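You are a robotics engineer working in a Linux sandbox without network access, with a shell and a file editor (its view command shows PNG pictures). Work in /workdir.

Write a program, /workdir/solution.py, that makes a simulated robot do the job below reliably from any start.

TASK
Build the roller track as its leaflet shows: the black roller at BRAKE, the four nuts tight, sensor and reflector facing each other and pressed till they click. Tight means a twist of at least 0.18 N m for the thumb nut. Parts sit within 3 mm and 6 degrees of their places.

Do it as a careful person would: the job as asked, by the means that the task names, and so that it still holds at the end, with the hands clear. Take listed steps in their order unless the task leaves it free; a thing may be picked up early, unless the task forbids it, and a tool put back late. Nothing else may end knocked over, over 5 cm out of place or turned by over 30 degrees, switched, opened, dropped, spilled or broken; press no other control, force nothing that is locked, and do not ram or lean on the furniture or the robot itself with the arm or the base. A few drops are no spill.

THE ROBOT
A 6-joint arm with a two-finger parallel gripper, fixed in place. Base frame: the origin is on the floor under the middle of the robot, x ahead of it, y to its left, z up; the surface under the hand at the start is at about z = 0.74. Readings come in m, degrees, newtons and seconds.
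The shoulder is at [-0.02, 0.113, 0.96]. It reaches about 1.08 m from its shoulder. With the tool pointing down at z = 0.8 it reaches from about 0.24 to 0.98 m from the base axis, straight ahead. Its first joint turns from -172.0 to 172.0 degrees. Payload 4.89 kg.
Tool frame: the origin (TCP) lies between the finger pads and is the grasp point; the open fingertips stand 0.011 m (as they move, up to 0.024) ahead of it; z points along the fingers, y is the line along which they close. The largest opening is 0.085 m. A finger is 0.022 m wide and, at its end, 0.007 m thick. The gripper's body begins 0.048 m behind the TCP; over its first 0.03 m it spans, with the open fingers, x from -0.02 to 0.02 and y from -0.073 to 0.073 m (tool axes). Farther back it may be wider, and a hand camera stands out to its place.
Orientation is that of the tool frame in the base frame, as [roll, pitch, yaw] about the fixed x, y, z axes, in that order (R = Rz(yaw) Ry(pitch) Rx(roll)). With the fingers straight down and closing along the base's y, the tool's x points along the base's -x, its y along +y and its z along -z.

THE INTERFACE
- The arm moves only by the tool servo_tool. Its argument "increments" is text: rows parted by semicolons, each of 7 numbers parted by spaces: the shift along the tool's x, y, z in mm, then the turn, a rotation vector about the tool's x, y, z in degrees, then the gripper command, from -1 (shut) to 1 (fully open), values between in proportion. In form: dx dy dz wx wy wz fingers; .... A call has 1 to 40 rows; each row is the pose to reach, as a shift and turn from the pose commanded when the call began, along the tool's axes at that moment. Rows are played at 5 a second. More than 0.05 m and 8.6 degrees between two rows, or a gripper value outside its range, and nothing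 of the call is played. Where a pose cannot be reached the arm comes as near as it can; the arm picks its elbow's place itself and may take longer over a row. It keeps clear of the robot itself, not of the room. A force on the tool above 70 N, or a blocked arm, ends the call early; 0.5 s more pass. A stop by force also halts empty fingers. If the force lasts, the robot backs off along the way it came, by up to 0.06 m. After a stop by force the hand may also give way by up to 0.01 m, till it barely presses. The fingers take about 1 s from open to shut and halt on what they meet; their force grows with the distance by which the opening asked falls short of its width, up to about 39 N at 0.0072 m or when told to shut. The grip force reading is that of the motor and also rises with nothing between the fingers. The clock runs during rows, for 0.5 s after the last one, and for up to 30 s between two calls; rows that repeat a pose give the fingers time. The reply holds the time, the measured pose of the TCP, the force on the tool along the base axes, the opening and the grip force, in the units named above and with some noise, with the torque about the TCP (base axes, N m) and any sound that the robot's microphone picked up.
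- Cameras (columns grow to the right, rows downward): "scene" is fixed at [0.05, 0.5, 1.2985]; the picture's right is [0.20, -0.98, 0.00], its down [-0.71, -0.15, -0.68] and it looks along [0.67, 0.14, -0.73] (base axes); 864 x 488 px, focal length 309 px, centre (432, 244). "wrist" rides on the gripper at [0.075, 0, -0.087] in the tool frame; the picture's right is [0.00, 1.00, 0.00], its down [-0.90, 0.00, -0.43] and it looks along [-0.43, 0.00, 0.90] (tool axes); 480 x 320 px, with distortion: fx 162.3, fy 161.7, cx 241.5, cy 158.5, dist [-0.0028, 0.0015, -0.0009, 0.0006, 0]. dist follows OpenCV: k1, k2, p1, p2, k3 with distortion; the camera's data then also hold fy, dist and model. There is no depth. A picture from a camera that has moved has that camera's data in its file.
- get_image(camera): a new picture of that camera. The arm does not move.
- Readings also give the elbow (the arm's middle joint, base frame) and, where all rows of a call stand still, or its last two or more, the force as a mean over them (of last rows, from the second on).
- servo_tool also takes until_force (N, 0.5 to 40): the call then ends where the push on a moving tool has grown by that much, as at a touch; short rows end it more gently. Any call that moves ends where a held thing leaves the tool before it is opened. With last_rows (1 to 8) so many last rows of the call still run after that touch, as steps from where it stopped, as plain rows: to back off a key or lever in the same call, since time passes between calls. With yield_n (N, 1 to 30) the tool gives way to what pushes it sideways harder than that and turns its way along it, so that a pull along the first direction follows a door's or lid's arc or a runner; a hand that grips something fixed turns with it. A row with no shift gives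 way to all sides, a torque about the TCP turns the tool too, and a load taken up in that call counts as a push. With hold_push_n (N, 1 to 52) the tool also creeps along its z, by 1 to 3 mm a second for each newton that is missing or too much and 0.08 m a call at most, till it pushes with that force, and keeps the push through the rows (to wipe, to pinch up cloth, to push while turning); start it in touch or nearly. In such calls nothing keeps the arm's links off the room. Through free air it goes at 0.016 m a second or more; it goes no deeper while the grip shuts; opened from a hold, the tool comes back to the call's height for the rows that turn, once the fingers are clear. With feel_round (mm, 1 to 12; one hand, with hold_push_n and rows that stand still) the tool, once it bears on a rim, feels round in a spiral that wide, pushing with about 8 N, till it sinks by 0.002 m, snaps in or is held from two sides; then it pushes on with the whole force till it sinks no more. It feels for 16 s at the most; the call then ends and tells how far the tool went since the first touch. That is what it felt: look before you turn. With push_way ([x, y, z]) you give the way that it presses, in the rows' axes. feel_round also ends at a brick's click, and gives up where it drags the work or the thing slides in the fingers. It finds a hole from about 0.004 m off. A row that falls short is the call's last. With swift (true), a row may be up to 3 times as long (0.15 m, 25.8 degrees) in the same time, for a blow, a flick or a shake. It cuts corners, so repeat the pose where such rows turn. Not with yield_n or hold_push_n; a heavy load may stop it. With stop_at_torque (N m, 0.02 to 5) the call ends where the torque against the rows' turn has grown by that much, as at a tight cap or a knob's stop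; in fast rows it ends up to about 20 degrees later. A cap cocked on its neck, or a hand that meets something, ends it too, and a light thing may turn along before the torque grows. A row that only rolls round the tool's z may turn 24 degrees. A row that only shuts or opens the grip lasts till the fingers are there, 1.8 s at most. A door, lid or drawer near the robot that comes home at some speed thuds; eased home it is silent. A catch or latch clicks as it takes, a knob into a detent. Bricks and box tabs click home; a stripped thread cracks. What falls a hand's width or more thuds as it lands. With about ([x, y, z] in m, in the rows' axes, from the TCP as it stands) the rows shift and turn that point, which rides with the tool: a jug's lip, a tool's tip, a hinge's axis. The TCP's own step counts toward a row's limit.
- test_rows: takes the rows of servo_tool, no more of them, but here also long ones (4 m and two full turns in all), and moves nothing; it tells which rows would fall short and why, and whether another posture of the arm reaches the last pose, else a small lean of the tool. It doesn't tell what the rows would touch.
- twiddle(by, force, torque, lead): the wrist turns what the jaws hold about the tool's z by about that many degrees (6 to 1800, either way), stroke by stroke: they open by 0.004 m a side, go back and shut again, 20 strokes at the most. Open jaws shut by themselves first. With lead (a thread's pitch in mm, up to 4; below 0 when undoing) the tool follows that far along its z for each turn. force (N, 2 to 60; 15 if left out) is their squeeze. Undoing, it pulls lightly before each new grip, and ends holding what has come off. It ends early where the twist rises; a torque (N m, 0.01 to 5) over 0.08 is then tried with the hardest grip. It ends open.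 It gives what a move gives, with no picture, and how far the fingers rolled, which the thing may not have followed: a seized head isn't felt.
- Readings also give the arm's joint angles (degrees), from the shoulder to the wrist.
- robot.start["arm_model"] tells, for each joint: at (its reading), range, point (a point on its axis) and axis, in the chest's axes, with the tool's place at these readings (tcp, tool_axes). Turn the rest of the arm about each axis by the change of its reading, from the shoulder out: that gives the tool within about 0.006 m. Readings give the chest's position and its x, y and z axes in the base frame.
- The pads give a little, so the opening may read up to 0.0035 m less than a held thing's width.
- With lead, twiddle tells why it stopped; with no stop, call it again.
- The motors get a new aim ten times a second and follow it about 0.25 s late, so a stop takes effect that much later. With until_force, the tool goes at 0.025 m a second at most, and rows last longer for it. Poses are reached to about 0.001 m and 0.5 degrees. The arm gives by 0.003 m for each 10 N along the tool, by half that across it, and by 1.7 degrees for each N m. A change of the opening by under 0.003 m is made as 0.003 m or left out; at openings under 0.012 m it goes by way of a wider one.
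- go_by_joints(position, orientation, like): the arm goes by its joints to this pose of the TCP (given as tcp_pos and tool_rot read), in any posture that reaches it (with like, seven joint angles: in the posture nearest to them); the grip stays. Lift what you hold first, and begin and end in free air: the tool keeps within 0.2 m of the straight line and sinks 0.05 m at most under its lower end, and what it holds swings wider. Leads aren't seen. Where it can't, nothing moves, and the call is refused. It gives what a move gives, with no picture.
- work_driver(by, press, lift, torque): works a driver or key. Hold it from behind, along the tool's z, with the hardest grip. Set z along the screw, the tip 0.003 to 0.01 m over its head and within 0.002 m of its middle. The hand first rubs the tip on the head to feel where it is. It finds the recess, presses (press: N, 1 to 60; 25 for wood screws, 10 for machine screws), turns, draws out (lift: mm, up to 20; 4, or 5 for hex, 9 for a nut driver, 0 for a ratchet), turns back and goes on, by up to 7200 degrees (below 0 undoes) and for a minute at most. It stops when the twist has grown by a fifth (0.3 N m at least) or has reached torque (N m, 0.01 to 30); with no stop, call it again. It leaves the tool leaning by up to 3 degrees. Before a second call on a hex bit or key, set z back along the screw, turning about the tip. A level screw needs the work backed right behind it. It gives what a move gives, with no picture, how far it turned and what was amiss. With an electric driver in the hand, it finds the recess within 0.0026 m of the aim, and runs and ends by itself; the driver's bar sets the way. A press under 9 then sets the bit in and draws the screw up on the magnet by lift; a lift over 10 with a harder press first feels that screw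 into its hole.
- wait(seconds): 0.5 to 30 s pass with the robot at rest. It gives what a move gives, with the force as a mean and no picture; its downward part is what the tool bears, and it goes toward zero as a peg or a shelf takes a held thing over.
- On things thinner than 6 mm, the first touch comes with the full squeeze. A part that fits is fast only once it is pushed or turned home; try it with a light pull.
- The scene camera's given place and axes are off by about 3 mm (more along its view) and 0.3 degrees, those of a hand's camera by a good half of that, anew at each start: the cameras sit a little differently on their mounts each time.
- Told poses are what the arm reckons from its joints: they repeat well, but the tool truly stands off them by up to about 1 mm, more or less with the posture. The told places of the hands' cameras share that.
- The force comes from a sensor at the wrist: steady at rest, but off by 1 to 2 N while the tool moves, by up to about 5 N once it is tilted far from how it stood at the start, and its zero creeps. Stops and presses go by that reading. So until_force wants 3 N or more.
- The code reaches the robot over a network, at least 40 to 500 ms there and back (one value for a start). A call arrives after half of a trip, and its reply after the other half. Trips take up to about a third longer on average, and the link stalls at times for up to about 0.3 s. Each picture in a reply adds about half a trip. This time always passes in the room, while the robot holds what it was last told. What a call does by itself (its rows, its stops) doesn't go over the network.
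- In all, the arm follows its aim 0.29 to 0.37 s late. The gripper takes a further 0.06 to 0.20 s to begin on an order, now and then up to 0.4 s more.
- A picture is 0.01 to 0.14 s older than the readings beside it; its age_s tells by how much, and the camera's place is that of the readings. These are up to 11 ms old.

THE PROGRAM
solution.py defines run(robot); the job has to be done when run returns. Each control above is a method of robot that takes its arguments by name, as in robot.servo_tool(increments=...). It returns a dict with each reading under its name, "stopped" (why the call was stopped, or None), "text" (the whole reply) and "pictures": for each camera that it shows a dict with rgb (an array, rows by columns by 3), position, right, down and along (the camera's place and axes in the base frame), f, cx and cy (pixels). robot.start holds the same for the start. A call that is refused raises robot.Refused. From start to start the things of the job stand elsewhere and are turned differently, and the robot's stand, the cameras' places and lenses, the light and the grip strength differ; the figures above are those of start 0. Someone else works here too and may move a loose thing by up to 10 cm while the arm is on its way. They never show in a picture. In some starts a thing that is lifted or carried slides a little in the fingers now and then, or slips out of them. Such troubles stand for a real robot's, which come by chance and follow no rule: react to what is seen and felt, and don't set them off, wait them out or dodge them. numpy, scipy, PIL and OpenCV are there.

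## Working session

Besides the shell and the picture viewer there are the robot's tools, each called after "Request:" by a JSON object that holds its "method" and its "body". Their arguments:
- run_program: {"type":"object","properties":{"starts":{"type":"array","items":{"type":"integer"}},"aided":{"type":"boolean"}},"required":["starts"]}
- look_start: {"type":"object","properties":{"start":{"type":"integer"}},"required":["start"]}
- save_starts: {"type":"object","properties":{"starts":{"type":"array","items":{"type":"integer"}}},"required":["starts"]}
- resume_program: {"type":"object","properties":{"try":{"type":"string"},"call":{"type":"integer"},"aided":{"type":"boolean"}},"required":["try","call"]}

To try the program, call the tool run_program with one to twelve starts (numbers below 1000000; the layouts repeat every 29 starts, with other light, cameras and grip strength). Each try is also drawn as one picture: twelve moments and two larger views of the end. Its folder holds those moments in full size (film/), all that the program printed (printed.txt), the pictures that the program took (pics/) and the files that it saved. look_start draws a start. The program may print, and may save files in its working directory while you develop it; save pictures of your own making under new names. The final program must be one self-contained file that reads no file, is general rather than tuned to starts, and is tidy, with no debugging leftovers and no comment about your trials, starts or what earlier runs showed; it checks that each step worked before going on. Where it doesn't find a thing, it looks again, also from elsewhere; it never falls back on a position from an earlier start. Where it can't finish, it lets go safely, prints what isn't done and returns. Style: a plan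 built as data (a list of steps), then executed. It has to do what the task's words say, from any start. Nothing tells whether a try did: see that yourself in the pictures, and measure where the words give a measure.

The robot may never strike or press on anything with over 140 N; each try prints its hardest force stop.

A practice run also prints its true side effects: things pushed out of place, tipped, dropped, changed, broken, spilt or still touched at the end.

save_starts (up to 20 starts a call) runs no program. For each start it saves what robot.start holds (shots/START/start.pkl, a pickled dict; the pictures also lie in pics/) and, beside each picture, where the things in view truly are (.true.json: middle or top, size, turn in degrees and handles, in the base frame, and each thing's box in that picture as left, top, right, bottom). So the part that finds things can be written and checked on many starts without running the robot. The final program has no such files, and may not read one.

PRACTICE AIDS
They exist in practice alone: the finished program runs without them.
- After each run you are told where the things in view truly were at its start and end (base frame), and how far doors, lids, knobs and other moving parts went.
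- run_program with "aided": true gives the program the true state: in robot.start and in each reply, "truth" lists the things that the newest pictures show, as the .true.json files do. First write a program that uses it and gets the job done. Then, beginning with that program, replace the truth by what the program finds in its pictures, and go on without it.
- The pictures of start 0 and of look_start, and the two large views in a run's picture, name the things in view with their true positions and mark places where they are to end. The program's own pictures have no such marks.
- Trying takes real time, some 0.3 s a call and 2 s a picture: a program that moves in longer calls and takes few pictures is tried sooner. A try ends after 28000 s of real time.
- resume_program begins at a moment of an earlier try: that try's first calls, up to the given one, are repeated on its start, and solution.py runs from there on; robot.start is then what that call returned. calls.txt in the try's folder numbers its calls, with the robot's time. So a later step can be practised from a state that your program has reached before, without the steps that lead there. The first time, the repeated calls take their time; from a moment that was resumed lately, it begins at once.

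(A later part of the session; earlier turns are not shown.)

```bash
cd /workdir; cat src/a_geom.py src/b_parts.py
```

```text
"""Builds the roller track of the leaflet: rollers, rails, nuts, end stop, reflector and sensor.

Lengths are in mm and angles in degrees. Things are found by their colour in the hand camera's
pictures and measured by fitting the edges of their models to the edges seen.
"""
from dataclasses import dataclass, field
from functools import cache, cached_property
from heapq import heappop, heappush
from itertools import count, cycle, product

import cv2
import numpy as np
from scipy.ndimage import distance_transform_edt, label
from scipy.optimize import minimize
from scipy.spatial import cKDTree
from scipy.spatial.transform import Rotation

X, Y, Z = np.eye(3)
TABLE_HEIGHT = 740.0


class Trouble(Exception):
    """Something didn't work; the step may be tried again."""


# ---------------------------------------------------------------------------------------------
# Geometry
# ---------------------------------------------------------------------------------------------

def turn(axis, degrees):
    return cv2.Rodrigues(np.radians(degrees) * np.asarray(axis, float))[0]


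def unit(v):
    v = np.asarray(v, float)
    return v / np.maximum(np.linalg.norm(v, axis=-1, keepdims=True), 1e-12)


def heading(v):
    return np.degrees(np.arctan2(v[1], v[0]))


def angle(a, b):
    return np.degrees(np.arccos(np.clip(unit(a) @ unit(b), -1, 1)))


def wrap(degrees):
    return (degrees + 180) % 360 - 180


def down(azimuth):
    """The tool pointing down, with its x (the camera's side) toward this azimuth."""
    return turn(Z, azimuth) @ np.diag([1.0, -1.0, -1.0])


class Pose:
    """A position p and a rotation R. Calling it carries points out of its own axes."""

    def __init__(self, p=(0, 0, 0), R=np.eye(3)):
        self.p, self.R = np.array(p, float), np.array(R, float)

    def __call__(self, points):
        return np.asarray(points, float) @ self.R.T + self.p

    def __mul__(self, other):
        return Pose(self(other.p), self.R @ other.R)

    def __add__(self, shift):
        return Pose(self.p + shift, self.R)

    @property
    def inv(self):
        return Pose(-self.R.T @ self.p, self.R.T)

    @property
    def six(self):
        """Shift and rotation vector."""
        return np.r_[self.p, Rotation.from_matrix(self.R).as_rotvec(degrees=True)]

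    @staticmethod
    def of(six):
        return Pose(six[:3], turn(six[3:], 1))

    def moved(self, six, about):
        """Shifted along the axes of another pose, and turned about them."""
        return about * Pose.of(six) * about.inv * self


class Shape:
    """Convex solids, which hide and obstruct, and points on the edges that a camera can see."""

    SPACING = 1.5

    def __init__(self):
        self.solids, self.corners, self.rods, self.lines = [], [], [], []

    def line(self, a, b, face1, face2):
        a, b = np.asarray(a, float), np.asarray(b, float)
        n = max(1, round(np.linalg.norm(b - a) / self.SPACING))
        points = a + np.outer((np.arange(n) + 0.5) / n, b - a)
        self.lines.append(np.hstack([points, np.tile(np.r_[unit(b - a), face1, face2], (n, 1))]))
        return self

    def prism(self, outline, low, high, at=Pose(), solid=True, edges=True):
        """A counter-clockwise outline drawn out along z."""
        flat = np.c_[np.asarray(outline, float), np.zeros(len(outline))]
        sides = unit(np.cross(np.roll(flat, -1, 0) - flat, Z)) @ at.R.T
        bottom, top, up = at(flat + low * Z), at(flat + high * Z), at.R[:, 2]
        if solid:
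            normals = np.vstack([sides, up, -up])
            self.solids.append((normals, np.sum(normals * np.vstack([bottom, top[0], bottom[0]]), 1)))
            self.corners.append(np.vstack([bottom, top]))
        for i in range(len(flat) if edges else 0):
            self.line(bottom[i - 1], bottom[i], sides[i - 1], -up)
            self.line(top[i - 1], top[i], sides[i - 1], up)
            self.line(bottom[i], top[i], sides[i - 1], sides[i])
        return self

    def box(self, xs, ys, zs, **how):
        (x0, x1), (y0, y1) = sorted(xs), sorted(ys)
        return self.prism([(x0, y0), (x1, y0), (x1, y1), (x0, y1)], *zs, **how)

    def ring(self, radius, z, facing, at=Pose(), rim=False):
        """The mouth of a hole in a face, or the rim of a rod."""
        a = np.linspace(0, 2 * np.pi, max(12, round(2 * np.pi * radius / self.SPACING)), endpoint=False)
        out = np.c_[np.cos(a), np.sin(a), 0 * a]
        face = np.tile(facing * Z, (len(a), 1))
        directions = [np.cross(Z, out), face, out if rim else face]
        self.lines.append(np.hstack([at(radius * out + z * Z)] + [v @ at.R.T for v in directions]))
        return self

    def rod(self, radius, low, high, at=Pose(), rims=(-1, 1), edges=True):
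        a = np.linspace(0, 2 * np.pi, 16, endpoint=False)
        self.prism(radius * np.c_[np.cos(a), np.sin(a)], low, high, at, edges=False)
        if edges:
            heights = np.arange(low + self.SPACING / 2, high, self.SPACING)
            self.rods.append((at(np.outer(heights, Z)), at.R[:, 2], radius))
            for facing in rims:
                self.ring(radius, high if facing > 0 else low, facing, at, rim=True)
        return self

    def edges(self, eye):
        """Points on the edges that face the eye, and the edges' directions there."""
        rows = np.vstack(self.lines)
        sight = eye - rows[:, :3]
        rows = rows[(np.sum(sight * rows[:, 6:9], 1) > 0) | (np.sum(sight * rows[:, 9:], 1) > 0)]
        points, along = [rows[:, :3]], [rows[:, 3:6]]
        for middles, axis, radius in self.rods:
            out = eye - middles[0]
            out = out - axis * (out @ axis)
            c = min(radius / max(np.linalg.norm(out), 1e-6), 0.99)
            for side in (-1, 1):
                across = side * np.sqrt(1 - c * c) * np.cross(axis, unit(out))
                points.append(middles + radius * (c * unit(out) + across))
                along.append(np.tile(axis, (len(middles), 1)))
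        return np.vstack(points), np.vstack(along)

    def hides(self, eye, points, margin=-0.15):
        hidden = np.zeros(len(points), bool)
        for normals, offsets in self.solids:
            rate = normals @ (points - eye).T
            t = (offsets + margin - normals @ eye)[:, None] / np.where(np.abs(rate) < 1e-9, 1e-9, rate)
            enters, leaves = np.where(rate < 0, t, 0).max(0), np.where(rate >= 0, t, 1).min(0)
            hidden |= np.maximum(enters, 0) < np.minimum(leaves, 1)
        return hidden

    @cached_property
    def skeleton(self):
        return np.vstack(self.corners + [np.vstack(self.lines)[::3, :3]])

    def distance(self, points):
        """How near the nearest of the points comes, up to 90 mm; below 0 inside."""
        points = points[np.all((points > self.skeleton.min(0) - 90) & (points < self.skeleton.max(0) + 90), 1)]
        return min((normals @ points.T - offsets[:, None]).max(0).min(initial=90) for normals, offsets in self.solids)

    def gap(self, pose, other, place):
        """How near this shape, in its pose, comes to another one in its place."""
        relative = pose.inv * place
        return min(self.distance(relative(other.skeleton)), other.distance(relative.inv(self.skeleton)))


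# ---------------------------------------------------------------------------------------------
# The parts. The frame's origin is on the table under its middle; its x points to the end stop
# and its y to the red bracket. A part's origin is its middle, with the axes it has when mounted.
# ---------------------------------------------------------------------------------------------

SLOTS = [-146 + 46 * k for k in range(7)]          # the first is the one marked BRAKE
STUDS = list(product((-123, 107), (-60, 60)))
STUD_TOP, RAIL_TOP, PLATE_TOP = 88, 76, 60
PEG_X, PEG_Y, PEG_TOP = 61, 86, 74
PIN_X, PIN_TOP = 168, 64
LEAFLET_Y = 135                                    # the leaflet's foot is no nearer than this
CRADLE_HEIGHT = 6                                  # how far it holds a roller off the table
ALONG_X, ALONG_Y = Pose(R=np.c_[Y, Z, X]), Pose(R=turn(X, -90))
ON_TABLE = (30, 30, 0, 0, 0, 20)                   # how far a pose may be off, axis by axis
RELEASE = 6                                        # how much wider the fingers open at a seat
FINGERTIP = 23.7                                   # ahead of the TCP, with the fingers nearly shut


def fingertip(opening):
    """How far ahead of the TCP the fingertips stand; they swing back as they open."""
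    return np.sqrt(57.5 ** 2 - (opening / 2 - 5.7) ** 2) - 33.6


def frame_shape():
    shape = Shape()
    outline = [(-180, 4), (180, 4), (180, PLATE_TOP)]
    for x in SLOTS[::-1]:
        outline += [(x + 7.4, PLATE_TOP), (x + 4.5, 57), (x + 4.5, 43),
                    (x - 4.5, 43), (x - 4.5, 57), (x - 7.4, PLATE_TOP)]
    outline.append((-180, PLATE_TOP))
    for side in (-1, 1):
        plate = sorted((53 * side, 67 * side))
        shape.prism(outline, *plate, at=Pose(R=turn(X, 90)), solid=False)
        shape.box((-180, 180), plate, (4, 43), edges=False)
        for tooth in zip([-180] + [x + 4.5 for x in SLOTS], [x - 4.5 for x in SLOTS] + [180]):
            shape.box(tooth, plate, (42, PLATE_TOP - 1), edges=False)
        shape.rod(3.8, 44, PIN_TOP - 1, Pose((PIN_X, 25 * side, 0)), rims=(1,))
        shape.box((PEG_X - 13.2, PEG_X + 13.2), (67 * side, 100 * side), (48.3, PLATE_TOP))
        shape.box((PEG_X - 4, PEG_X + 4), (PEG_Y * side - 4, PEG_Y * side + 4), (PLATE_TOP, PEG_TOP), edges=False)
        shape.line((PEG_X - 12, 93 * side, PLATE_TOP), (PEG_X + 12, 93 * side, PLATE_TOP), Z, Z)
    for x, y in STUDS:
        shape.rod(2.8, PLATE_TOP, STUD_TOP - 1.5, Pose((x, y, 0)), rims=(1,))
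    for x, top in ((-165.2, 23), (0, 23.8), (PIN_X, 43.8)):
        shape.box((x - 10.9, x + 10.9), (-53, 53), (4, top))
    return shape


def cradle_shape():
    """One slot, round the middle of its roller: a floor and two rows of posts."""
    shape = Shape().box((-32, 32), (-42, 42), (-21, -17))
    return shape.box((-23, 23), (28, 42), (-17, 0)).box((-23, 23), (-42, -28), (-17, 0))


def drilled_bar(half, radius, holes):
    shape = Shape().box(*[(-h, h) for h in half])
    for hole, facing in product(holes, (-1, 1)):
        shape.ring(radius, facing * half[2], facing, Pose((*hole, 0)))
    return shape


@dataclass
class Grasp:
    tool: Pose          # in the part's axes
    width: float
    cost: float = 0.0


def grasp(contact, approach, closing, past, width, cost=0.0):
    """The pads meet the part round the contact point; the fingertips reach so far past it."""
    approach = unit(approach)
    axes = np.c_[np.cross(closing, approach), closing, approach]
    return Grasp(Pose(np.asarray(contact, float) - (fingertip(width) - past) * approach, axes), width, cost)


def turning_grasps(half, closing, width, middle=(0, 0, 0)):
    """Grasps of a block over each face and slanting over each edge round the closing axis."""
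    a, b = [axis for axis in (X, Y, Z) if not axis @ closing]
    found = []
    for sign_a, sign_b, slant, side in product((-1, 1), (-1, 1), (0, 35, 45, 55, 90), (-1, 1)):
        c, s = np.cos(np.radians(slant)), np.sin(np.radians(slant))
        inset = min(a @ half, b @ half, 11)
        contact = middle + (sign_a * a * (slant < 90) + sign_b * b * (slant > 0)) * (half - inset)
        rooms = [(2 * (axis @ half) - inset - 2.5 - 11 * across) / ahead
                 for axis, ahead, across in ((a, c, s), (b, s, c)) if ahead > 0.1]
        found.append(grasp(contact, -sign_a * c * a - sign_b * s * b, side * closing, min(*rooms, 7), width))
    return found


@dataclass(eq=False)
class Kind:
    name: str
    colour: str
    shape: Shape
    rests: list = None              # the ways it can lie on the table, as poses over the table
    symmetries: list = None
    grasps: list = None             # those with which it can be mounted
    turning: list = field(default_factory=list)     # those with which it can be turned over
    faces: list = ()                # for each: points a mm apart, its normal, and the points' tints
    patches: list = ()              # the corners of its places of another colour
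    margin: float = 5.0             # between finger and part before the fingers shut
    clarity: float = 0.78           # the share of its edges that shows in a good picture
    play: tuple = (3, 1, 1, 0.1, 4, 0.5)            # how far it may be off in the fingers


def resting(shape, *rotations):
    return [Pose(-Z * (np.vstack(shape.corners) @ R.T)[:, 2].min(), R) for R in rotations]


def spins(axis, angles):
    return [Pose(R=turn(axis, a)) for a in angles]


def roller_kind(name, colour):
    shape = Shape().rod(15, -48.7, 48.7, ALONG_Y, rims=())
    for end in (-1, 1):
        shape.ring(15, 48.9 * end, -end, ALONG_Y).ring(14.2, 49.7 * end, end, ALONG_Y).ring(12, 50 * end, end, ALONG_Y)
        shape.rod(3.9, *sorted((51 * end, 66 * end)), ALONG_Y, rims=(end,))
    grasps = [grasp((0, shift, 0), turn(X, lean) @ -Z, X, past, 30, cost=(10 - past) + abs(shift) / 2)
              for lean in (10, 0, -8, -15, -21, -27, -33, -39, -45)
              for past, shift in ((10, 0), (7.5, 0), (5.5, 0), (7, -6), (6, 9))]
    grasps += [grasp((0, shift, 0), turn(X, lean) @ -Z, X, 7.5, 30, cost=30)
               for lean in (0, -15, -27) for shift in (-20, 20)]
    grasps += [grasp((0, 0, 0), turn(X, lean) @ -Z, X, 3, 30, cost=40) for lean in (0, -8)]
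    symmetries = [a * b for a in spins(Z, (0, 180)) for b in spins(Y, (0, -8, 8, -15, 15, -30, 30, -42, 42))]
    ends = Shape().rod(12, -51, -49, ALONG_Y).rod(12, 49, 51, ALONG_Y).corners
    return Kind(name, colour, shape, [Pose((15 + CRADLE_HEIGHT) * Z)], symmetries, grasps, patches=ends, margin=6)


def rail_kind():
    shape = drilled_bar((150, 8, 8), 3.65, [(-115, 0), (115, 0)])
    grasps = [grasp((x, 0, 0), -Z, -Y, 5, 16, cost) for x, cost in ((26, 0), (40, 6), (55, 14))]
    return Kind("guide rail", "white", shape, resting(shape, np.eye(3)), spins(Z, (0, 180)), grasps, clarity=0.95)


def nut_kind():
    shape = Shape().rod(12.9, -2, 7.2).rod(7, -7.4, -1, rims=(-1,)).ring(3, 7.2, 1).ring(3, -7.4, -1)
    grasps = [grasp((0, 0, 2.5), turn(Y, lean) @ -Z, Y, 6.5 - abs(lean) / 8, 26) for lean in (0, 10, -10, 20, -20)]
    for side, slant in product((-1, 1), (35, 45, 55, 125)):
        # The fingertips' corners keep just off the table, whether the nut lies flat or stands on its rim.
        approach = turn(Y, side * slant) @ -Z
        tip = np.sign(approach) * ((10.5, 0, 4.9) - 11 * np.abs(approach[::-1]))
        grasps.append(grasp(tip, approach, Y, 0, 26))
    rests = resting(shape, *[turn(Y, a) for a in (0, 180, 90, -90)])
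    return Kind("thumb nut", "dark", shape, rests, spins(Z, range(0, 360, 15)), grasps[:1], grasps[1:],
                clarity=0.5, play=(2, 0.5, 0.6, 0, 0, 0))


def stop_kind():
    half = np.array([9, 40, 18])
    shape = drilled_bar(half, 4.4, [(0, -25), (0, 25)])
    grasps = [grasp((0, 0, 6), turn(X, lean) @ -Z, X, 8, 18) for lean in (0, -10, -20, 10, 20)]
    symmetries = [a * b for a in spins(Z, (0, 180)) for b in spins(Y, (0, 180))]
    return Kind("end stop", "orange", shape, resting(shape, np.eye(3), turn(Y, 90)), symmetries, grasps,
                turning_grasps(half, Y, 80))


def optic_kind(name, colour, window):
    """Sensor and reflector: a block with a socket below, an arrow on top and a window toward y."""
    half = np.array([11, 9, 22])
    shape = Shape().box(*[(-h, h) for h in half])
    if window == "lens":
        shape.rod(8, 8, 13, Pose((0, 0, 11)) * ALONG_Y, edges=False)
    else:
        shape.box((-9, 9), (8, 11.5), (0, 20), edges=False)
    depth = np.vstack(shape.corners)[:, 1].max()
    faces = []
    for axis, side in product((X, Y, Z), (-1, 1)):
        x, y, z = np.array(list(product(*[[side * h] if a else np.arange(2 - h, h - 1) for a, h in zip(axis, half)]))).T
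        pane = (y == 9) & (np.hypot(x, z - 11) < 8 if window == "lens" else z >= 0)
        arrow, socket = (z == 22) & (y > -6) & (abs(x) < (6 - y) * 0.55), (z == -22) & (abs(x) < 5) & (abs(y) < 5)
        points = np.c_[x, np.where(pane, depth, y), z]
        blur = np.exp(-np.sum((points[:, None] - points) ** 2, 2) / 4.5)
        faces.append((points, side * axis, blur @ np.select([pane, arrow, socket], [0.2, 0, 0.45], 1) / blur.sum(1)))
    rests = resting(shape, np.eye(3), *[turn(X, 90) @ turn(Z, a) for a in (0, 90, 180, 270)], turn(X, 180))
    grasps = [grasp((0, 0, 11), -Z, side * X, 11, 22) for side in (-1, 1)]
    turning = (turning_grasps(half, X, 22) + turning_grasps(half, Y, 9 + depth, (0, (depth - 9) / 2, 0)))
    return Kind(name, colour, shape, rests, [Pose()], grasps, turning, faces, shape.corners[1:],
                margin=7, clarity=0.72, play=(3, 1, 1, 0.1, 1, 0.5))


SEAM = np.array([(*side * half * axis + along * np.cross(Z, axis) - 6 * Z, *side * axis)
                 for axis, half in ((X, 11), (Y, 9)) for side in (-1, 1) for along in range(-7, 8)])
FRAME = frame_shape()
BLUE_ROLLER, BLACK_ROLLER = roller_kind("blue roller", "blue"), roller_kind("black roller", "dark")
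RAIL, NUT, END_STOP = rail_kind(), nut_kind(), stop_kind()
SENSOR, REFLECTOR = optic_kind("sensor", "yellow", "lens"), optic_kind("reflector", "red", "mirror")
TRACK = Kind("frame", None, FRAME)
CRADLE = Kind("cradle", None, cradle_shape())
LEAFLET = Kind("leaflet", None, Shape().prism([(0, 0), (125, 0), (125, 300), (80, 300)], -215, 215, ALONG_X))
ROLLERS = [BLUE_ROLLER, BLACK_ROLLER]
KINDS = [*ROLLERS, RAIL, NUT, END_STOP, SENSOR, REFLECTOR]


@dataclass(eq=False)
class Thing:
    kind: Kind
    pose: Pose
    score: float = 0.0
    seen_from: float = np.inf       # the camera's distance; more, if only a part of it showed
    sure: bool = False              # whether it is known how it lies


@cache
def hand_shape(opening):
    """Fingers, their linkages, palm, wrist and camera, in the tool's axes."""
    h = opening / 2
    tip, crank = fingertip(opening), 0.58 - np.arcsin((h - 5.7) / 57.5)
    elbow = np.array([30.6, -83.5]) + 37.7 * np.array([np.cos(crank), np.sin(crank)])
    finger = [(h, tip), (h, tip - 44), (h + 13, tip - 44), (h + 11, tip - 6), (h + 7, tip)]
    linkage = [(h + 2, tip - 42), (8, -78), (30, -90), elbow, (h + 31, tip - 49), (h + 12, tip - 39)]
    shape = Shape()
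    for half in spins(Z, (0, 180)):
        for outline, depth in ((finger, 11), (linkage, 15)):
            shape.prism(cv2.convexHull(np.float32(outline))[:, 0], -depth, depth, half * ALONG_X)
    shape.box((-32, 32), (-38, 38), (-80, -62)).box((-40, 40), (-45, 45), (-150, -75))
    return shape.box((-55, 55), (-55, 55), (-290, -150)).box((55, 100), (-22, 22), (-120, -74))
```

```bash
cd /workdir; cat src/c_see.py
```

```text
# ---------------------------------------------------------------------------------------------
# Seeing
# ---------------------------------------------------------------------------------------------

MOUNT_SPREAD = (0.35, 0.35, 0.7, 0.035, 0.035, 0.035)
TABLE_COLOUR = np.array([170, 154, 125], np.float32)
GAMMA = 1.7     # blur makes bright things look larger, unless pixels are raised to this power
BLOOM = 0.4     # by how many pixels a burnt-out white still spreads


def table_colour(rgb):
    """Of the pale colours that fill much of the picture, the table top's is the most yellowish."""
    warm, yellowish = -np.diff(np.log(rgb + 8)).transpose(2, 0, 1)
    pale = (rgb[..., 0] > 70) & (warm > -0.08) & (warm < 0.32)
    counts, bins = np.histogram(yellowish[pale], 20, (0.02, 0.42))
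    tan = pale & (np.abs(yellowish - bins[:-1][counts >= 0.15 * counts.max()][-1] + 0.02) < 0.08)
    return np.median(rgb[tan], 0) if tan.mean() > 0.02 else TABLE_COLOUR


def colour_masks(rgb):
    """Sorts the pixels by colour, with the table top as the measure of cast and brightness."""
    even = rgb * (TABLE_COLOUR / table_colour(rgb)).astype(np.float32)
    hue, saturation, value = cv2.split(cv2.cvtColor(even, cv2.COLOR_RGB2HSV))
    bare = (hue > 24) & (hue < 56) & (saturation > 0.16) & (saturation < 0.42) & (value > 55)
    around = [cv2.blur(cv2.blur(v, (41, 41)), (41, 41)) for v in (value * bare, bare.astype(np.float32))]
    light = value / ((around[0] + 0.5) / (around[1] + 0.5 / TABLE_COLOUR[0]))
    vivid = value * saturation > 25
    neutral = (saturation < 0.15) | ((hue > 150) & (hue < 280) & (saturation < 0.36))
    least_yellow = np.interp(light, (0.5, 0.9, 1), (0.66, 0.46, 0.34))
    return {"table": bare,
            "blue": vivid & (hue > 200) & (hue < 240) & (saturation > 0.42),
            "red": vivid & ((hue > 340) | (hue < 13)) & (saturation > 0.3),
            "orange": vivid & (hue >= 13) & (hue < 31) & (saturation > 0.42),
            "yellow": vivid & (hue > 33) & (hue < 60) & (saturation > least_yellow),
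            "white": (saturation < 0.17) & ((light > 1.08) | (rgb.min(2) > 240)),
            "dark": ~vivid & (light < np.where(neutral, 0.8, np.interp(saturation, (0.15, 0.3), (0.75, 0.42)))),
            "grey": neutral,
            "glare": rgb[..., 0] > 248}


def fill_hull(mask, pixels, shade):
    cv2.fillConvexPoly(mask, cv2.convexHull(np.rint(16 * pixels).astype(np.int32)), shade, shift=4)


class View:
    """A picture with its camera. told is the camera's pose as the robot gives it."""

    def __init__(self, picture, mount=Pose()):
        axes = np.array([picture["right"], picture["down"], picture["along"]]).T
        self.told = Pose(1000 * np.array(picture["position"]), Rotation.from_matrix(axes).as_matrix())
        self.eye = self.told * mount
        self.focal = np.array([picture["f"], picture.get("fy", picture["f"])], float)
        self.centre = np.array([picture["cx"], picture["cy"]], float)
        self.dist = np.array(picture.get("dist", np.zeros(5)), float)
        self.rgb = cv2.GaussianBlur(picture["rgb"].astype(np.float32), (0, 0), 0.6)
        self.light = cv2.GaussianBlur((picture["rgb"].astype(np.float32) / 255) ** GAMMA, (0, 0), 0.6)
        self.colours = colour_masks(self.rgb)
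        self.free = np.zeros(self.rgb.shape[:2], bool)
        self.free[3:-3, 3:-3] = True

    def project(self, points):
        q = (points - self.eye.p) @ self.eye.R
        x, y = (np.clip(q[..., i] / np.maximum(q[..., 2], 1e-3), -4, 4) for i in (0, 1))
        r = x * x + y * y
        k1, k2, p1, p2, k3 = self.dist
        m = 1 + r * (k1 + r * (k2 + r * k3))
        bent = [x * m + 2 * p1 * x * y + p2 * (r + 2 * x * x), y * m + p1 * (r + 2 * y * y) + 2 * p2 * x * y]
        return np.stack(bent, -1) * self.focal + self.centre

    def ground(self, pixels, height):
        """Where the rays through these pixels come down to this height."""
        flat = (np.asarray(pixels, float) - self.centre) / self.focal
        rays = np.c_[flat, np.ones(len(flat))] @ self.eye.R.T
        return self.eye.p + rays * ((height - self.eye.p[2]) / np.minimum(rays[:, 2:], -1e-3))

    def at(self, mask, points):
        """The mask's values where the points appear; nought outside the picture."""
        pixels = np.rint(self.project(points)).astype(int)
        inside = np.all((pixels >= 0) & (pixels < mask.shape[::-1]), -1)
        pixels[~inside] = 0
        return mask[pixels[..., 1], pixels[..., 0]] * inside

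    def cover(self, hulls, grow=0):
        """The pixels covered by the convex hulls of these sets of points."""
        mask = np.zeros(self.free.shape, np.uint8)
        for points in hulls:
            if np.any((points - self.eye.p) @ self.eye.R[:, 2] > 5):
                fill_hull(mask, self.project(points), 1)
        return (cv2.dilate(mask, np.ones((2 * grow + 1,) * 2)) if grow else mask) > 0

    def outline(self, shape, pose, grow=0):
        return self.cover([pose(corners) for corners in shape.corners], grow)

    def mask_hand(self, tool, opening, grow):
        """Leaves the gripper out of the picture's free part."""
        self.free &= ~self.cover([tool(corners) for corners in hand_shape(round(opening)).corners[:5]], grow)


def match_edges(view, shape, pose, reach, others):
    """For the model's visible edge points: the image's normals, how far along them the nearest
    edge lies, and how clear it is."""
    eye = pose.inv(view.eye.p)
    points, along = shape.edges(eye)
    keep = view.at(view.free, pose(points))
    points, along = points[keep], along[keep]
    keep = ~shape.hides(eye, points)
    points, along = pose(points[keep]), along[keep] @ pose.R.T
    for other, place in others:
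        keep = ~other.hides(place.inv(view.eye.p), place.inv(points), 1.5)
        points, along = points[keep], along[keep]
    pixels = view.project(points)
    tangents = unit(view.project(points + 0.5 * along) - pixels)
    normals = tangents[:, ::-1] * [1, -1]
    pairs = cKDTree(pixels).query_pairs(2.6, output_type="ndarray")
    gaps = pixels[pairs[:, 0]] - pixels[pairs[:, 1]]
    crowded = pairs[np.abs(np.einsum("nkc,nc->nk", normals[pairs], gaps)).max(1) > 0.9]
    keep = ~np.isin(np.arange(len(points)), crowded)
    if not keep.any():
        return None
    points, pixels, tangents, normals = points[keep], pixels[keep], tangents[keep], normals[keep]
    steps = np.arange(-reach - 1, reach + 1.1, 0.5)
    lines = pixels[:, None] + steps[:, None] * normals[:, None]
    profile = 0
    for k in (-1, 0, 1):
        spots = (lines + k * tangents[:, None]).astype(np.float32)
        profile = profile + cv2.remap(view.light, spots, None, cv2.INTER_CUBIC, borderMode=cv2.BORDER_REPLICATE) / 3
    burnt = profile.min(2) > 0.96
    profile *= 255 / GAMMA / (profile.mean(1, keepdims=True) + 0.004) ** (1 - 1 / GAMMA)
    slope = np.linalg.norm(profile[:, 2:] - profile[:, :-2], axis=2)
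    before, here, after, steps = slope[:, :-2], slope[:, 1:-1], slope[:, 2:], steps[2:-2]
    merit = ((here >= before) & (here > after)) * np.sqrt(here) * np.exp(-(steps / reach) ** 2)
    best = np.arange(len(points)), merit.argmax(1)
    bend = np.minimum(before[best] - 2 * here[best] + after[best], -1e-6)
    offsets = steps[best[1]] + np.clip(0.25 * (before[best] - after[best]) / bend, -0.5, 0.5)
    sides = [burnt[best[0], np.clip(best[1] + 2 + k, 0, burnt.shape[1] - 1)].astype(float) for k in (-4, 4)]
    offsets += BLOOM * (sides[1] - sides[0])
    return points, normals, offsets, np.clip((here[best] - 3) / 14, 0, 1) * (merit[best] > 0)


def fit(views, shape, pose, spread, about=None, reaches=(4, 3, 2, 2, 1.5), others=(), attached=(), mount=None,
        directions=1.6):
    """Moves the pose, about the given axes and as freely as spread allows, till the model's edges
    lie on those seen. Attached things move with it; others only hide. With mount, the camera's
    error of mounting is fitted as well. Returns the pose, the share of the edges that agree, and
    the mount. Rare directions count more, and full agreement takes edges in so many directions."""
    about = about or Pose(pose.p)
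    spread = np.r_[spread, np.zeros(6) if mount is None else MOUNT_SPREAD]
    stiffness, total, agreement = 1 / np.maximum(spread, 1e-5) ** 2, np.zeros(12), 0.0
    for reach in reaches:
        normal, pull, shares = np.diag(stiffness), -stiffness * total, []
        group = [(shape, pose)] + [(thing.kind.shape, pose * thing.pose) for thing in attached]
        hiding = group + [(thing.kind.shape, thing.pose) for thing in others]
        for view in views:
            found = [match_edges(view, *member, reach, [h for h in hiding if h is not member]) for member in group]
            if not any(found):
                continue
            points, normals, offsets, clear = map(np.concatenate, zip(*filter(None, found)))
            q = view.eye.inv(points)
            lateral = normals * view.focal / q[:, 2:]
            g = np.c_[lateral, -np.sum(lateral * q[:, :2], 1) / q[:, 2]]
            world = g @ view.eye.R.T
            jacobian = np.c_[world @ about.R, np.radians(np.cross(points - about.p, world)) @ about.R,
                             -g, -np.radians(np.cross(q, g))]
            weights = clear / (1 + (offsets / max(0.45, 0.35 * reach)) ** 2)
            normal += jacobian.T @ (jacobian * weights[:, None])
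            pull += jacobian.T @ (weights * offsets)
            rarity = np.sum(normals @ np.linalg.inv(normals.T @ normals + 3 * np.eye(2)) * normals, 1)
            shares.append(rarity @ ((np.abs(offsets) < 0.7) & (clear > 0.1)) / max(rarity.sum(), directions))
        if not shares:
            return pose, 0.0, mount
        step = np.linalg.solve(normal, pull)
        total += step
        pose, about, agreement = pose.moved(step[:6], about), about + about.R @ step[:3], np.mean(shares)
        if mount is not None:
            mount = mount * Pose.of(step[6:])
            for view in views:
                view.eye = view.told * mount
    return pose, agreement, mount


def best_fit(view, kind, guesses, spread, enough, others=(), **how):
    """Fits from one guess after the other, till one agrees well enough in edges and colour.
    The later the guess, the better it has to be."""
    best, bar = None, -1
    for i, guess in enumerate(guesses):
        pose, agreement, _ = fit([view], kind.shape, guess, spread, others=others, **how)
        if kind.colour:
            agreement *= min(1, 0.4 + colour_share(view, kind, pose, others))
        if agreement - 0.003 * i > bar:
            best, bar = (pose, agreement), agreement - 0.003 * i + 0.04
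        if best[1] > enough:
            break
    return best


def visible(view, usable, kind, pose):
    """The share of a part's edges that lies in usable pixels."""
    return view.at(usable, pose(kind.shape.edges(pose.inv(view.eye.p))[0])).mean()


def bareness(view, spot):
    """The share of a hand-sized patch round the spot that shows bare table."""
    patch = np.array([(x, y, 0) for x, y in product(range(-45, 46, 9), repeat=2)])
    return view.at(view.colours["table"] & view.free, spot + patch).mean()


def colour_share(view, kind, pose, others=()):
    """How much of the visible outline of the part's body has the part's colour."""
    inside = view.cover([pose(kind.shape.corners[0])]) & view.free & ~view.cover(map(pose, kind.patches))
    for other in others:
        inside &= ~view.outline(other.kind.shape, other.pose)
    if kind.colour in ("yellow", "orange", "red"):      # glare gives these the table's colour
        inside &= view.colours[kind.colour] | ~view.colours["glare"]
    return (inside & view.colours[kind.colour]).sum() / max(inside.sum(), 15)


def hole_shows(view, rail):
    """Whether a rail's top has a dark spot where its nearer hole should be."""
    x = 115 * np.sign(rail.inv(view.eye.p)[0])
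    shades = view.at(view.rgb[..., 2], rail([(x + shift, 0, 8) for shift in range(-14, 15)]))
    return shades[8:-8].min() <= 0.65 * np.median(shades)


def top_shows(view, nut):
    """Whether a held nut's top is evenly dark. If it has slid up the fingers, their flanks show there."""
    disc = [(x, y, 7.2) for x, y in product(range(-10, 11), repeat=2) if np.hypot(x, y) <= 10.5]
    shades = view.at(view.rgb.mean(2), nut(disc))
    return np.percentile(shades, 97) < np.median(shades) + 50 and colour_share(view, NUT, nut) > 0.68


def evidence(view, kind, pose):
    """How well arrow, socket, window and seam show where this pose puts them, in pixels."""
    def pixels(points, normals):
        eye = pose.inv(view.eye.p)
        facing = np.maximum(np.sum(unit(eye - points) * normals, 1) - 0.25, 0)
        shown = view.at(view.free, pose(points)) & ~kind.shape.hides(eye, points)
        return shown * facing * view.focal.prod() / np.sum((eye - points) ** 2, 1)

    red = np.array([view.at(view.rgb[..., 0], pose(SEAM[:, :3] + z * Z)) for z in (-3, -0.6, 0.6, 3)]) + 5
    total = pixels(SEAM[:, :3], SEAM[:, 3:]) @ np.clip(12 * (1 - red[1:3].min(0) / red[::3].min(0)), -1, 1)
    for points, normal, tints in kind.faces:
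        weights = pixels(points, normal)
        if weights.any():
            shifts = np.array(list(product((-1, 0, 1), repeat=3)))
            seen = view.at(view.light[..., 0] - view.light[..., 2], pose(points + shifts[shifts @ normal == 0, None]))
            seen = seen / max(np.percentile(seen[:, weights > 0], 80), 0.012)
            total -= (16 if normal[2] else 3) * np.min(np.minimum((seen - tints) ** 2, 0.6) @ weights)
    return total


def attitudes(views, thing, middle):
    """The two likeliest ways in which a part could lie at this spot of the table."""
    kind, found = thing.kind, []
    spread = (9, 9, 1, 2, 2, 9) if kind.faces else (9, 9, 0.03, 0, 0, 9)    # a block tips if it lies on its window
    yaw = heading(thing.pose.R[:, 0 if abs(thing.pose.R[2, 0]) < 0.5 else 1])
    for rest, swing in product(kind.rests, range(0, 360, 30)):
        pose = Pose(middle, turn(Z, yaw + swing)) * rest
        pose, agreement, _ = fit(views, kind.shape, pose, spread, reaches=(5, 3, 2, 2, 1.5))
        score = 60 * agreement + sum(evidence(view, kind, pose) for view in views) if kind.faces else 200 * agreement
        found.append(Thing(kind, pose, score - 20 * (rest.R[2, 2] < -0.5)))
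    best, *others = sorted(found, key=lambda other: -other.score)
    same = [best.pose * symmetry for symmetry in kind.symmetries]
    return best, next(other for other in others if all(np.trace(pose.R.T @ other.pose.R) < 2.4 for pose in same))


def perch(views, roller, others):
    """Where a roller lies, at whatever height and slope, and how well the pictures agree on it."""
    sight, found = roller.pose.p - views[0].eye.p, []
    for rise, slope, shift in product((0, -6, 6, 12, -14, 20, 30), (0, -10, 10, -22, 22), (0, -6, 6)):
        guess = roller.pose * Pose(shift * Y, turn(X, slope)) + sight * rise / sight[2]
        pose, agreement, _ = fit(views, roller.kind.shape, guess, (5, 5, 5, 5, 0, 5), guess, others=others)
        found.append((pose, agreement * np.mean([colour_share(view, roller.kind, pose, others) for view in views])))
        if found[-1][1] > 0.8:
            break
    return max(found, key=lambda candidate: candidate[1])


def roller_guesses(views, kind, frame, known):
    """Where else a roller may lie in, on or against the frame: where a ball of its colour fits all pictures."""
    cell = 4
    grid = frame(np.mgrid[-260:261:cell, -160:161:cell, 0:101:cell].transpose(1, 2, 3, 0))
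    masks = [cv2.morphologyEx(np.uint8(view.colours[kind.colour]), cv2.MORPH_CLOSE, np.ones((5, 5))) for view in views]
    solid = sum(view.at(mask, grid) for view, mask in zip(views, masks)) > 1
    points, votes = grid[solid], 0
    for view, mask in zip(views, masks):
        shown = view.at(view.free, points)
        for thing in [Thing(TRACK, frame)] + known:
            shown[shown] = ~thing.kind.shape.hides(thing.pose.inv(view.eye.p), thing.pose.inv(points[shown]), 1)
        votes = votes + shown * np.where(view.at(mask, points), 1, -len(views))
    solid[solid] = votes > 1
    core = distance_transform_edt(solid, cell) > 7
    for roller in known:
        core &= np.linalg.norm(roller.pose.inv(grid) / (1, 2.5, 1), 4, axis=-1) > 24
    labels, clusters = label(core, np.ones((3, 3, 3)))
    for points in (grid[labels == i + 1] for i in range(clusters)):
        axis = np.linalg.svd(points - points.mean(0), full_matrices=False)[2][0]
        if len(points) > 100 and 60 < np.ptp(points @ axis) < 150 and abs(axis[2]) < 0.7:
            across = unit(np.cross(axis, Z))
            yield Pose(points.mean(0), np.c_[across, axis, np.cross(across, axis)])


def match_blob(view, kind, rest, blob, usable):
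    """The pose, lying as rest does, whose outline best covers a blob, and how well it does."""
    rows, columns = np.nonzero(blob)
    spots = view.ground(np.c_[columns, rows], rest.p[2])
    middle = np.r_[spots[:, :2].mean(0), 0]
    pad = 10 + int(0.3 * max(np.ptp(rows), np.ptp(columns)))
    top, left = max(rows.min() - pad, 0), max(columns.min() - pad, 0)
    window = np.s_[top:rows.max() + pad, left:columns.max() + pad]
    seen, counted = blob[window], usable[window]

    def placed(v):
        return Pose(middle + [v[0], v[1], 0], turn(Z, v[2])) * rest

    def misfit(v):
        mask, pose = np.zeros(seen.shape, np.uint8), placed(v)
        window_shows = kind.faces and pose.inv(view.eye.p)[1] > 0
        for corners, shade in zip(kind.shape.corners, (1, 0) if window_shows else (1,)):
            fill_hull(mask, view.project(pose(corners)) - (left, top), shade)
        mask = (mask > 0) & counted
        return -(mask & seen).sum() / (mask | seen).sum()

    longest = heading(np.linalg.svd(spots[:, :2] - middle[:2], full_matrices=False)[2][0])
    start = min(([0, 0, longest + a] for a in range(0, 360 if kind.faces else 180, 15)), key=misfit)
    simplex = start + np.vstack([np.zeros(3), np.diag([5, 5, 5])])
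    best = minimize(misfit, start, method="Nelder-Mead", options={"initial_simplex": simplex, "maxfev": 60})
    return placed(best.x), -best.fun


def detect(view, kind, table, hidden):
    """The parts of this kind that lie on the table, outside the hidden pixels."""
    usable = view.free & ~hidden
    mask = (view.colours[kind.colour] & usable).astype(np.uint8)
    if kind.colour == "dark":
        mask = cv2.morphologyEx(mask, cv2.MORPH_OPEN, np.ones((3, 3)))
    mask = cv2.morphologyEx(mask, cv2.MORPH_CLOSE, np.ones((3, 3)))
    blobs, labels, stats, middles = cv2.connectedComponentsWithStats(mask)
    size = np.sort(np.ptp(kind.shape.corners[0], axis=0))
    things = []
    for i in range(1, blobs):
        sight = view.ground(middles[i:i + 1], table + 15)[0] - view.eye.p
        area = stats[i, 4] * (sight @ view.eye.R[:, 2]) ** 3 / np.linalg.norm(sight) / view.focal.prod()
        if stats[i, 4] < 20 or angle(sight, -Z) > 62 or not 0.35 * size[0] * size[1] < area < 2.2 * size[1] * size[2]:
            continue
        blob = labels == i
        near, far = (cv2.dilate(blob.astype(np.uint8), np.ones((k, k))) > 0 for k in (7, 17))
        if view.colours["table"][far & ~near & usable].sum() < 0.2 * (far & ~near & usable).sum():
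            continue
        best = None
        for rest in kind.rests:
            pose, overlap = match_blob(view, kind, rest + table * Z, blob, usable)
            if overlap < 0.4:
                continue
            guesses = [pose + shift * unit(sight * (1, 1, 0)) for shift in (0, -4, -8, 4)]
            pose, agreement = best_fit(view, kind, guesses, ON_TABLE, 0.85)
            whole = max(visible(view, usable, kind, pose), 0.1)
            thing = Thing(kind, pose, (overlap + 2 * agreement) / 3 * whole ** 0.5, np.linalg.norm(sight) / whole)
            thing.dbg = (round(overlap, 2), round(agreement, 2), round(whole, 2))  #D
            if best is None or thing.score > best.score:
                best = thing
        if best is not None and best.score > (0.72 if kind.colour == "dark" else 0.55):
            things.append(best)
    return things


def frame_guess(view, table):
    """Where grey bars round two windows of bare table show, or None. The ends aren't told apart."""
    cell = 5
    middle = view.ground([view.centre], table)[0]
    grid = np.stack(np.meshgrid(*[np.arange(-950, 950, cell)] * 2, [0]), -1)[:, :, 0] + middle + 35 * Z
    plan = (view.at(view.colours["grey"] & view.free, grid).astype(np.float32)
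            - view.at(view.colours["table"] & view.free, grid))
    u, v = np.meshgrid(*[np.arange(-230, 231, cell)] * 2)
    best, found = 0.8, None
    for yaw in range(0, 180, 3):
        x, y = np.abs(np.tensordot(turn(Z, -yaw)[:2, :2], [u, v], 1))
        bars = (x < 180) & (y < 68) & ((y > 52) | (x < 11) | (x > 155))
        bare = ((x > 25) & (x < 135) & (y < 35)) | ((x < 180) & (y > 85) & (y < 110))
        scores = cv2.matchTemplate(plan, (bars / bars.sum() - bare / bare.sum()).astype(np.float32), cv2.TM_CCORR)
        row, column = np.unravel_index(scores.argmax(), scores.shape)
        if scores.max() > best:
            best, found = scores.max(), Pose(grid[row + len(u) // 2, column + len(u) // 2] - 35 * Z, turn(Z, yaw))
    frame_guess.best = best  #D
    return found
```

```bash
cd /workdir; cat src/d_arm.py src/e_bench.py
```

```text
# ---------------------------------------------------------------------------------------------
# Moving
# ---------------------------------------------------------------------------------------------

class Arm:
    """Moves the tool along straight lines, within the range of the elbow and the wrist."""

    WRIST, OFFSET, LINK = 242, 134, 100     # TCP to wrist centre, and on to the forearm's end
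    STRETCH, ROLL = 812, 168                # the elbow stays short of straight
    TWIST = 0.27                            # N m; a nut counts as tight from 0.18 on

    def __init__(self, robot):
        self.robot, start = robot, robot.start
        self.shoulder = 1000 * np.add(start["chest position"], start["arm_model"]["point"][0])
        self.opening, self.snapped = 85.0, False
        self.note(start)

    def note(self, reply):
        self.reply, self.width = reply, 1000 * reply["grip_width"]
        self.pose = Pose(1000 * np.array(reply["tcp_pos"]),
                         Rotation.from_euler("xyz", reply["tool_rot"], degrees=True).as_matrix())
        self.snapped |= "snap" in reply["text"] or "click" in reply["text"]
        return reply["stopped"]

    def wrist(self, p, z):
        """For a TCP and its z: the first wrist joint's two ends, and the second one's axis."""
        centre = p - self.WRIST * z
        out = centre - self.shoulder
        side = turn(Z, heading(out) - np.degrees(np.arcsin(min(self.OFFSET / np.hypot(*out[:2]), 1)))) @ Y
        axis = unit(np.cross(z, side))
        return centre - self.LINK * axis - np.outer((self.OFFSET, 0), side), axis

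    def posture(self, pose):
        """How far the arm is stretched, and the last joint's angle."""
        x, z = pose.R[:, 0], pose.R[:, 2]
        ends, axis = self.wrist(pose.p, z)
        return np.linalg.norm(ends[0] - self.shoulder), np.degrees(np.arctan2(np.cross(x, axis) @ z, -axis @ x))

    def reaches(self, *poses):
        return all(220 < stretch < self.STRETCH and abs(roll) < self.ROLL for stretch, roll in map(self.posture, poses))

    def drawn_in(self, pose):
        """The pose, brought toward the shoulder as far as it takes to reach it."""
        for _ in range(3):
            excess = max(self.posture(pose)[0] - self.STRETCH, 0)
            pose = pose + 1.05 * excess * unit((self.shoulder - pose.p) * (1, 1, 0))
        return pose

    def path(self, start, goal, step):
        """The poses of the rows. The last joint turns evenly, so it never passes its limits."""
        rolls = self.posture(start)[1], self.posture(goal)[1]

        def between(t):
            p, z = start.p + t * (goal.p - start.p), unit(start.R[:, 2] + t * (goal.R[:, 2] - start.R[:, 2]))
            x = turn(z, rolls[0] + t * (rolls[1] - rolls[0])) @ -self.wrist(p, z)[1]
            return Pose(p, np.c_[x, np.cross(z, x), z])

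        rows = 1
        while rows < 200:
            poses = [between(k / rows) for k in range(1, rows)] + [goal]
            steps = np.array([(a.inv * b).six for a, b in zip([start] + poses, poses)])
            worst = np.max(np.linalg.norm(steps.reshape(-1, 2, 3), axis=2) / (step, 7.5))
            if worst <= 1:
                return [self.drawn_in(pose) for pose in poses]
            rows = max(rows + 1, int(rows * worst))
        raise Trouble("the arm has no smooth way there")

    def play(self, poses, **options):
        """Plays the poses as rows; tells why they were stopped, or None."""
        for i in range(0, len(poses), 40):
            rows = [[*(self.pose.inv * pose).six, self.opening / 42.5 - 1] for pose in poses[i:i + 40]]
            text = "; ".join(" ".join(f"{value:.3f}" for value in row) for row in rows)
            if self.note(self.robot.servo_tool(increments=text, **options)):
                break
        return self.reply["stopped"]

    def through(self, *goals, step=35, **options):
        poses, goals = [], [self.drawn_in(goal) for goal in goals]
        for start, goal in zip([self.pose] + goals, goals):
            poses += self.path(start, goal, step)
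        return self.play(poses + poses[-1:], **options)

    def move(self, *goals, **options):
        """A move on which nothing is to be met."""
        if self.through(*goals, **options):
            raise Trouble(self.reply["stopped"])
        if np.linalg.norm(self.pose.p - self.drawn_in(goals[-1]).p) > 15:
            raise Trouble("the arm didn't get where it was sent")

    def touch(self, goal, force=6, step=2):
        """Goes slowly toward the goal till the tool meets something; tells whether it did.
        The force reading wavers, so a touch has to come twice."""
        return all(self.through(goal, step=step, until_force=force) for _ in range(2))

    def sink(self, goal):
        """Goes slowly down toward the goal for as long as the tool gets any lower."""
        height = np.inf
        while self.pose.p[2] < height - 1:
            height = self.pose.p[2]
            if not self.through(goal, step=1.5, until_force=6):
                return

    def fingers(self, opening):
        self.opening = float(np.clip(opening, 0, 85))
        if self.play([self.pose]) and self.opening > self.width:    # a stop halts opening fingers too
            self.play([self.pose])

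    def feel_round(self):
        """Spirals round under a light push downward, till the held part sinks in."""
        self.play([self.pose] * 5, hold_push_n=12, feel_round=3, push_way=(-self.pose.R[2]).tolist())

    def twiddle(self, degrees):
        """Screws the nut between the fingers down; tells why it stopped, or None."""
        stopped = self.note(self.robot.twiddle(by=degrees, force=15, torque=self.TWIST, lead=1))
        self.opening = self.width
        return stopped


# ---------------------------------------------------------------------------------------------
# What stands where
# ---------------------------------------------------------------------------------------------

class Bench:
    """The frame, the parts on and round it, and the part in the hand, as last seen."""

    def __init__(self, arm):
        self.arm, self.mount, self.table = arm, Pose(), TABLE_HEIGHT
        self.camera = arm.pose.inv * View(arm.robot.start["pictures"]["wrist"]).told
        self.frame = None
        self.front = None       # the frame's first pose, with its y pointing away from the robot
        self.leaflet, self.loose, self.cradles = None, [], []
        self.mounted = {}       # seat: pose in the frame's axes
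        self.held = None        # its pose is in the tool's axes
        self.grasp = None       # how it was meant to be held

    def picture(self):
        view = View(self.arm.robot.get_image(camera="wrist")["pictures"]["wrist"], self.mount)
        view.tool = view.told * self.camera.inv
        view.mask_hand(view.tool, self.arm.width, 7 if self.front is None else 3)
        return view

    def facing(self, target, azimuth, distance, tilt=0):
        """The tool's pose that has the target in the middle of the picture."""
        R = down(azimuth) @ turn(Y, tilt)
        return Pose(target - R @ self.camera(distance * Z), R)

    def toward_robot(self):
        return heading(-self.front.R[:, 1])

    def on_frame(self, but=None):
        return [Thing(seat.kind, self.frame * pose) for seat, pose in self.mounted.items() if seat is not but]

    def in_hand(self, view):
        return [Thing(self.held.kind, view.tool * self.held.pose)] if self.held else []

    def cradled(self, thing):
        x, y, z = np.abs(self.frame.inv(thing.pose.p))
        return thing.kind in ROLLERS and z > 15 + CRADLE_HEIGHT / 2 and (x > 205 or y > 100)

    def cradle_under(self, thing):
        """The slot that a roller lies in, unless one is known there already."""
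        known = any(np.linalg.norm(cradle.pose.p - thing.pose.p) < 45 for cradle in self.cradles)
        return [Thing(CRADLE, thing.pose)] if self.cradled(thing) and not known else []

    def obstacles(self, but=None):
        things = [Thing(TRACK, self.frame), self.leaflet] + self.on_frame() + self.loose + self.cradles
        return [thing for thing in things if thing is not but] + (self.cradle_under(but) if but else [])

    def clearance(self, tool, opening, obstacles):
        """How near the hand and the wrist come to an obstacle; the fingertips may all but touch the table."""
        hand, joint = hand_shape(round(opening)), self.arm.wrist(tool.p, tool.R[:, 2])[0]
        if tool(hand.skeleton)[:, 2].min() < self.table + 1.8:
            return 0.0
        least = joint[:, 2].min() - self.table - 65
        for thing in obstacles:
            shape = thing.kind.shape
            least = min(least, shape.gap(thing.pose, hand, tool), shape.distance(thing.pose.inv(joint)) - 65)
        return least

    def measure_frame(self, view):
        """Follows the frame, which can slide; tells whether it was found."""
        close_fitting = [Thing(seat.kind, pose) for seat, pose in self.mounted.items() if seat.kind not in ROLLERS]
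        others = [thing for thing in self.on_frame() if thing.kind in ROLLERS] + self.in_hand(view)
        guesses = [self.frame * Pose((x, y, 0)) for x, y in product((0, -4, 4), repeat=2)]
        pose, agreement = best_fit(view, TRACK, guesses, (5, 5, 0.1, 0.02, 0.02, 0.5), 0.7,
                                   others=others, attached=close_fitting)
        if agreement > 0.52:
            self.frame = Pose([*pose.p[:2], self.table], turn(Z, heading(pose.R[:, 0])))
        self.agreement = agreement  #D
        return agreement > 0.52

    def measure_leaflet(self, views):
        """Puts the leaflet's foot where the bare table ends behind the frame, if that shows clearly."""
        pairs = np.array([[(x, -y, 0), (x, y, 0)] for x, y in product(range(-120, 121, 5), (2, 5, 8))])

        def contrast(foot):
            bare = np.vstack([view.at(view.colours["table"], foot(pairs))[view.at(view.free, foot(pairs)).all(1)]
                              for view in views])
            return np.sum(bare[:, 0] & ~bare[:, 1]) / max(len(bare), 100)

        shifts = product(range(LEAFLET_Y, LEAFLET_Y + 80, 2), range(-9, 10))
        foot = max((self.front * Pose(y * Y, turn(Z, yaw)) for y, yaw in shifts), key=contrast)
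        log("  leaflet", round(contrast(foot), 2), fmt((self.front.inv * foot).six))  #D
        if contrast(foot) > 0.7:
            self.leaflet.pose = foot

    def shows(self, view, seat, place):
        """Whether the picture has the seat's part at this place in the frame's axes."""
        kind, place = seat.kind, self.frame * place
        others = [Thing(TRACK, self.frame)] + self.on_frame(but=seat)
        pose, agreement, _ = fit([view], kind.shape, place, (2, 2, 2, 1, 1, 1), place, others=others)
        off = np.abs(((place + -Z).inv * pose).six)     # it can sit too high, but not too low
        log("  shows", round(agreement, 2), round(colour_share(view, kind, pose), 2), fmt((place.inv * pose).six))  #D
        allowed = (3, 3, 1 + seat.entry / 4.5, 4, 4, 4)
        return agreement > 0.5 and colour_share(view, kind, pose) > 0.5 and np.all(off < allowed)

    def measure_held(self, view):
        """Measures how the part sits in the fingers, where it can slide and tip; tells whether it was found."""
        kind, pads = self.held.kind, view.tool * Pose(15 * Z)
        slips = sorted(product(range(-25, 26, 5), (0, -9, 9, -18, 18)), key=lambda s: abs(s[0]) + abs(s[1]) / 2)
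        slips = slips[:1] if kind is NUT else slips     # a nut can be turned only between the pads' middles
        guesses = [(view.tool * self.grasp.tool.inv).moved((x, 0, 0, 0, tip, 0), pads) for x, tip in slips]
        # Of a part held aslant for turning over, only the cross edges show.
        clarity, directions = (kind.clarity, 1.6) if self.grasp in kind.grasps else (0.75 * kind.clarity, 0.9)
        pose, agreement = best_fit(view, kind, guesses, kind.play, clarity, about=pads, directions=directions)
        self.held.pose = view.tool.inv * pose
        self.share, self.fitted = colour_share(view, kind, pose), agreement  #D
        if kind is NUT and self.grasp in kind.grasps and not top_shows(view, pose):
            return False
        if kind.faces and self.grasp in kind.grasps:
            meant, *flipped = [evidence(view, kind, pose * Pose(R=turn(axis, 180))) for axis in (0 * Z, X, Y, Z)]
            if meant < max(flipped):
                return False
        return agreement > clarity - 0.27

    def follow(self, thing, view, covering, whole):
        """Measures a loose part anew, or forgets it if it is gone. A distant view counts for less."""
        kind, distance = thing.kind, np.linalg.norm(thing.pose.p - view.eye.p)
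        others = covering + [other for other in self.loose
                             if other is not thing and np.linalg.norm(other.pose.p - thing.pose.p) < 90]
        size = np.ptp(kind.shape.corners[0], axis=0)
        slides = sorted(range(-36, 37, 6), key=abs)
        guesses = [thing.pose * Pose(s * (size == size.max())) for s in slides if abs(s) < 0.13 * size.max()]
        if kind in ROLLERS and distance < 220 and abs(thing.pose.inv(view.eye.p)[0]) < 30:
            # From right over a roller it shows whether it lies in its cradle or on the table.
            sight, rise = thing.pose.p - view.eye.p, -CRADLE_HEIGHT if self.cradled(thing) else CRADLE_HEIGHT
            guesses += [guess + sight * rise / sight[2] for guess in guesses]
        pose, agreement = best_fit(view, kind, guesses, ON_TABLE, 0.9, others)
        near = distance < 220 or distance / whole < 1.3 * thing.seen_from
        if colour_share(view, kind, pose, others) < 0.25 or (near and agreement < 0.45):
            self.loose.remove(thing)
        elif near:
            thing.pose, thing.seen_from, thing.score = pose, distance / whole, agreement

    def observe(self, view=None):
        """Brings what is known of the loose parts up to date, by a new picture if none is given."""
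        view = view or self.picture()
        covering = [Thing(TRACK, self.frame)] + self.on_frame() + self.in_hand(view)
        hidden = view.cover([thing.pose(c) for thing in covering for c in thing.kind.shape.corners], 2)
        for thing in list(self.loose):
            whole = visible(view, view.free & ~hidden, thing.kind, thing.pose)
            if whole > 0.5 and angle(thing.pose.p - view.eye.p, -Z) < 55:
                self.follow(thing, view, covering, whole)
        for kind in KINDS:
            hidden |= view.cover([thing.pose(c) for thing in self.loose for c in thing.kind.shape.corners], 2)
            self.loose += [thing for thing in detect(view, kind, self.table, hidden) if self.plausible(thing)]
        return view

    def plausible(self, thing):
        """Whether a find lies at arm's length, before the leaflet, and where nothing else does."""
        x, y, _ = self.leaflet.pose.inv(thing.pose.p)
        return (np.hypot(*(thing.pose.p - self.arm.shoulder)[:2]) < 1150 and y < (-5 if abs(x) < 215 else 125)
                and all(other is thing or np.linalg.norm(thing.pose.p - other.pose.p) > 14 for other in self.loose))
```

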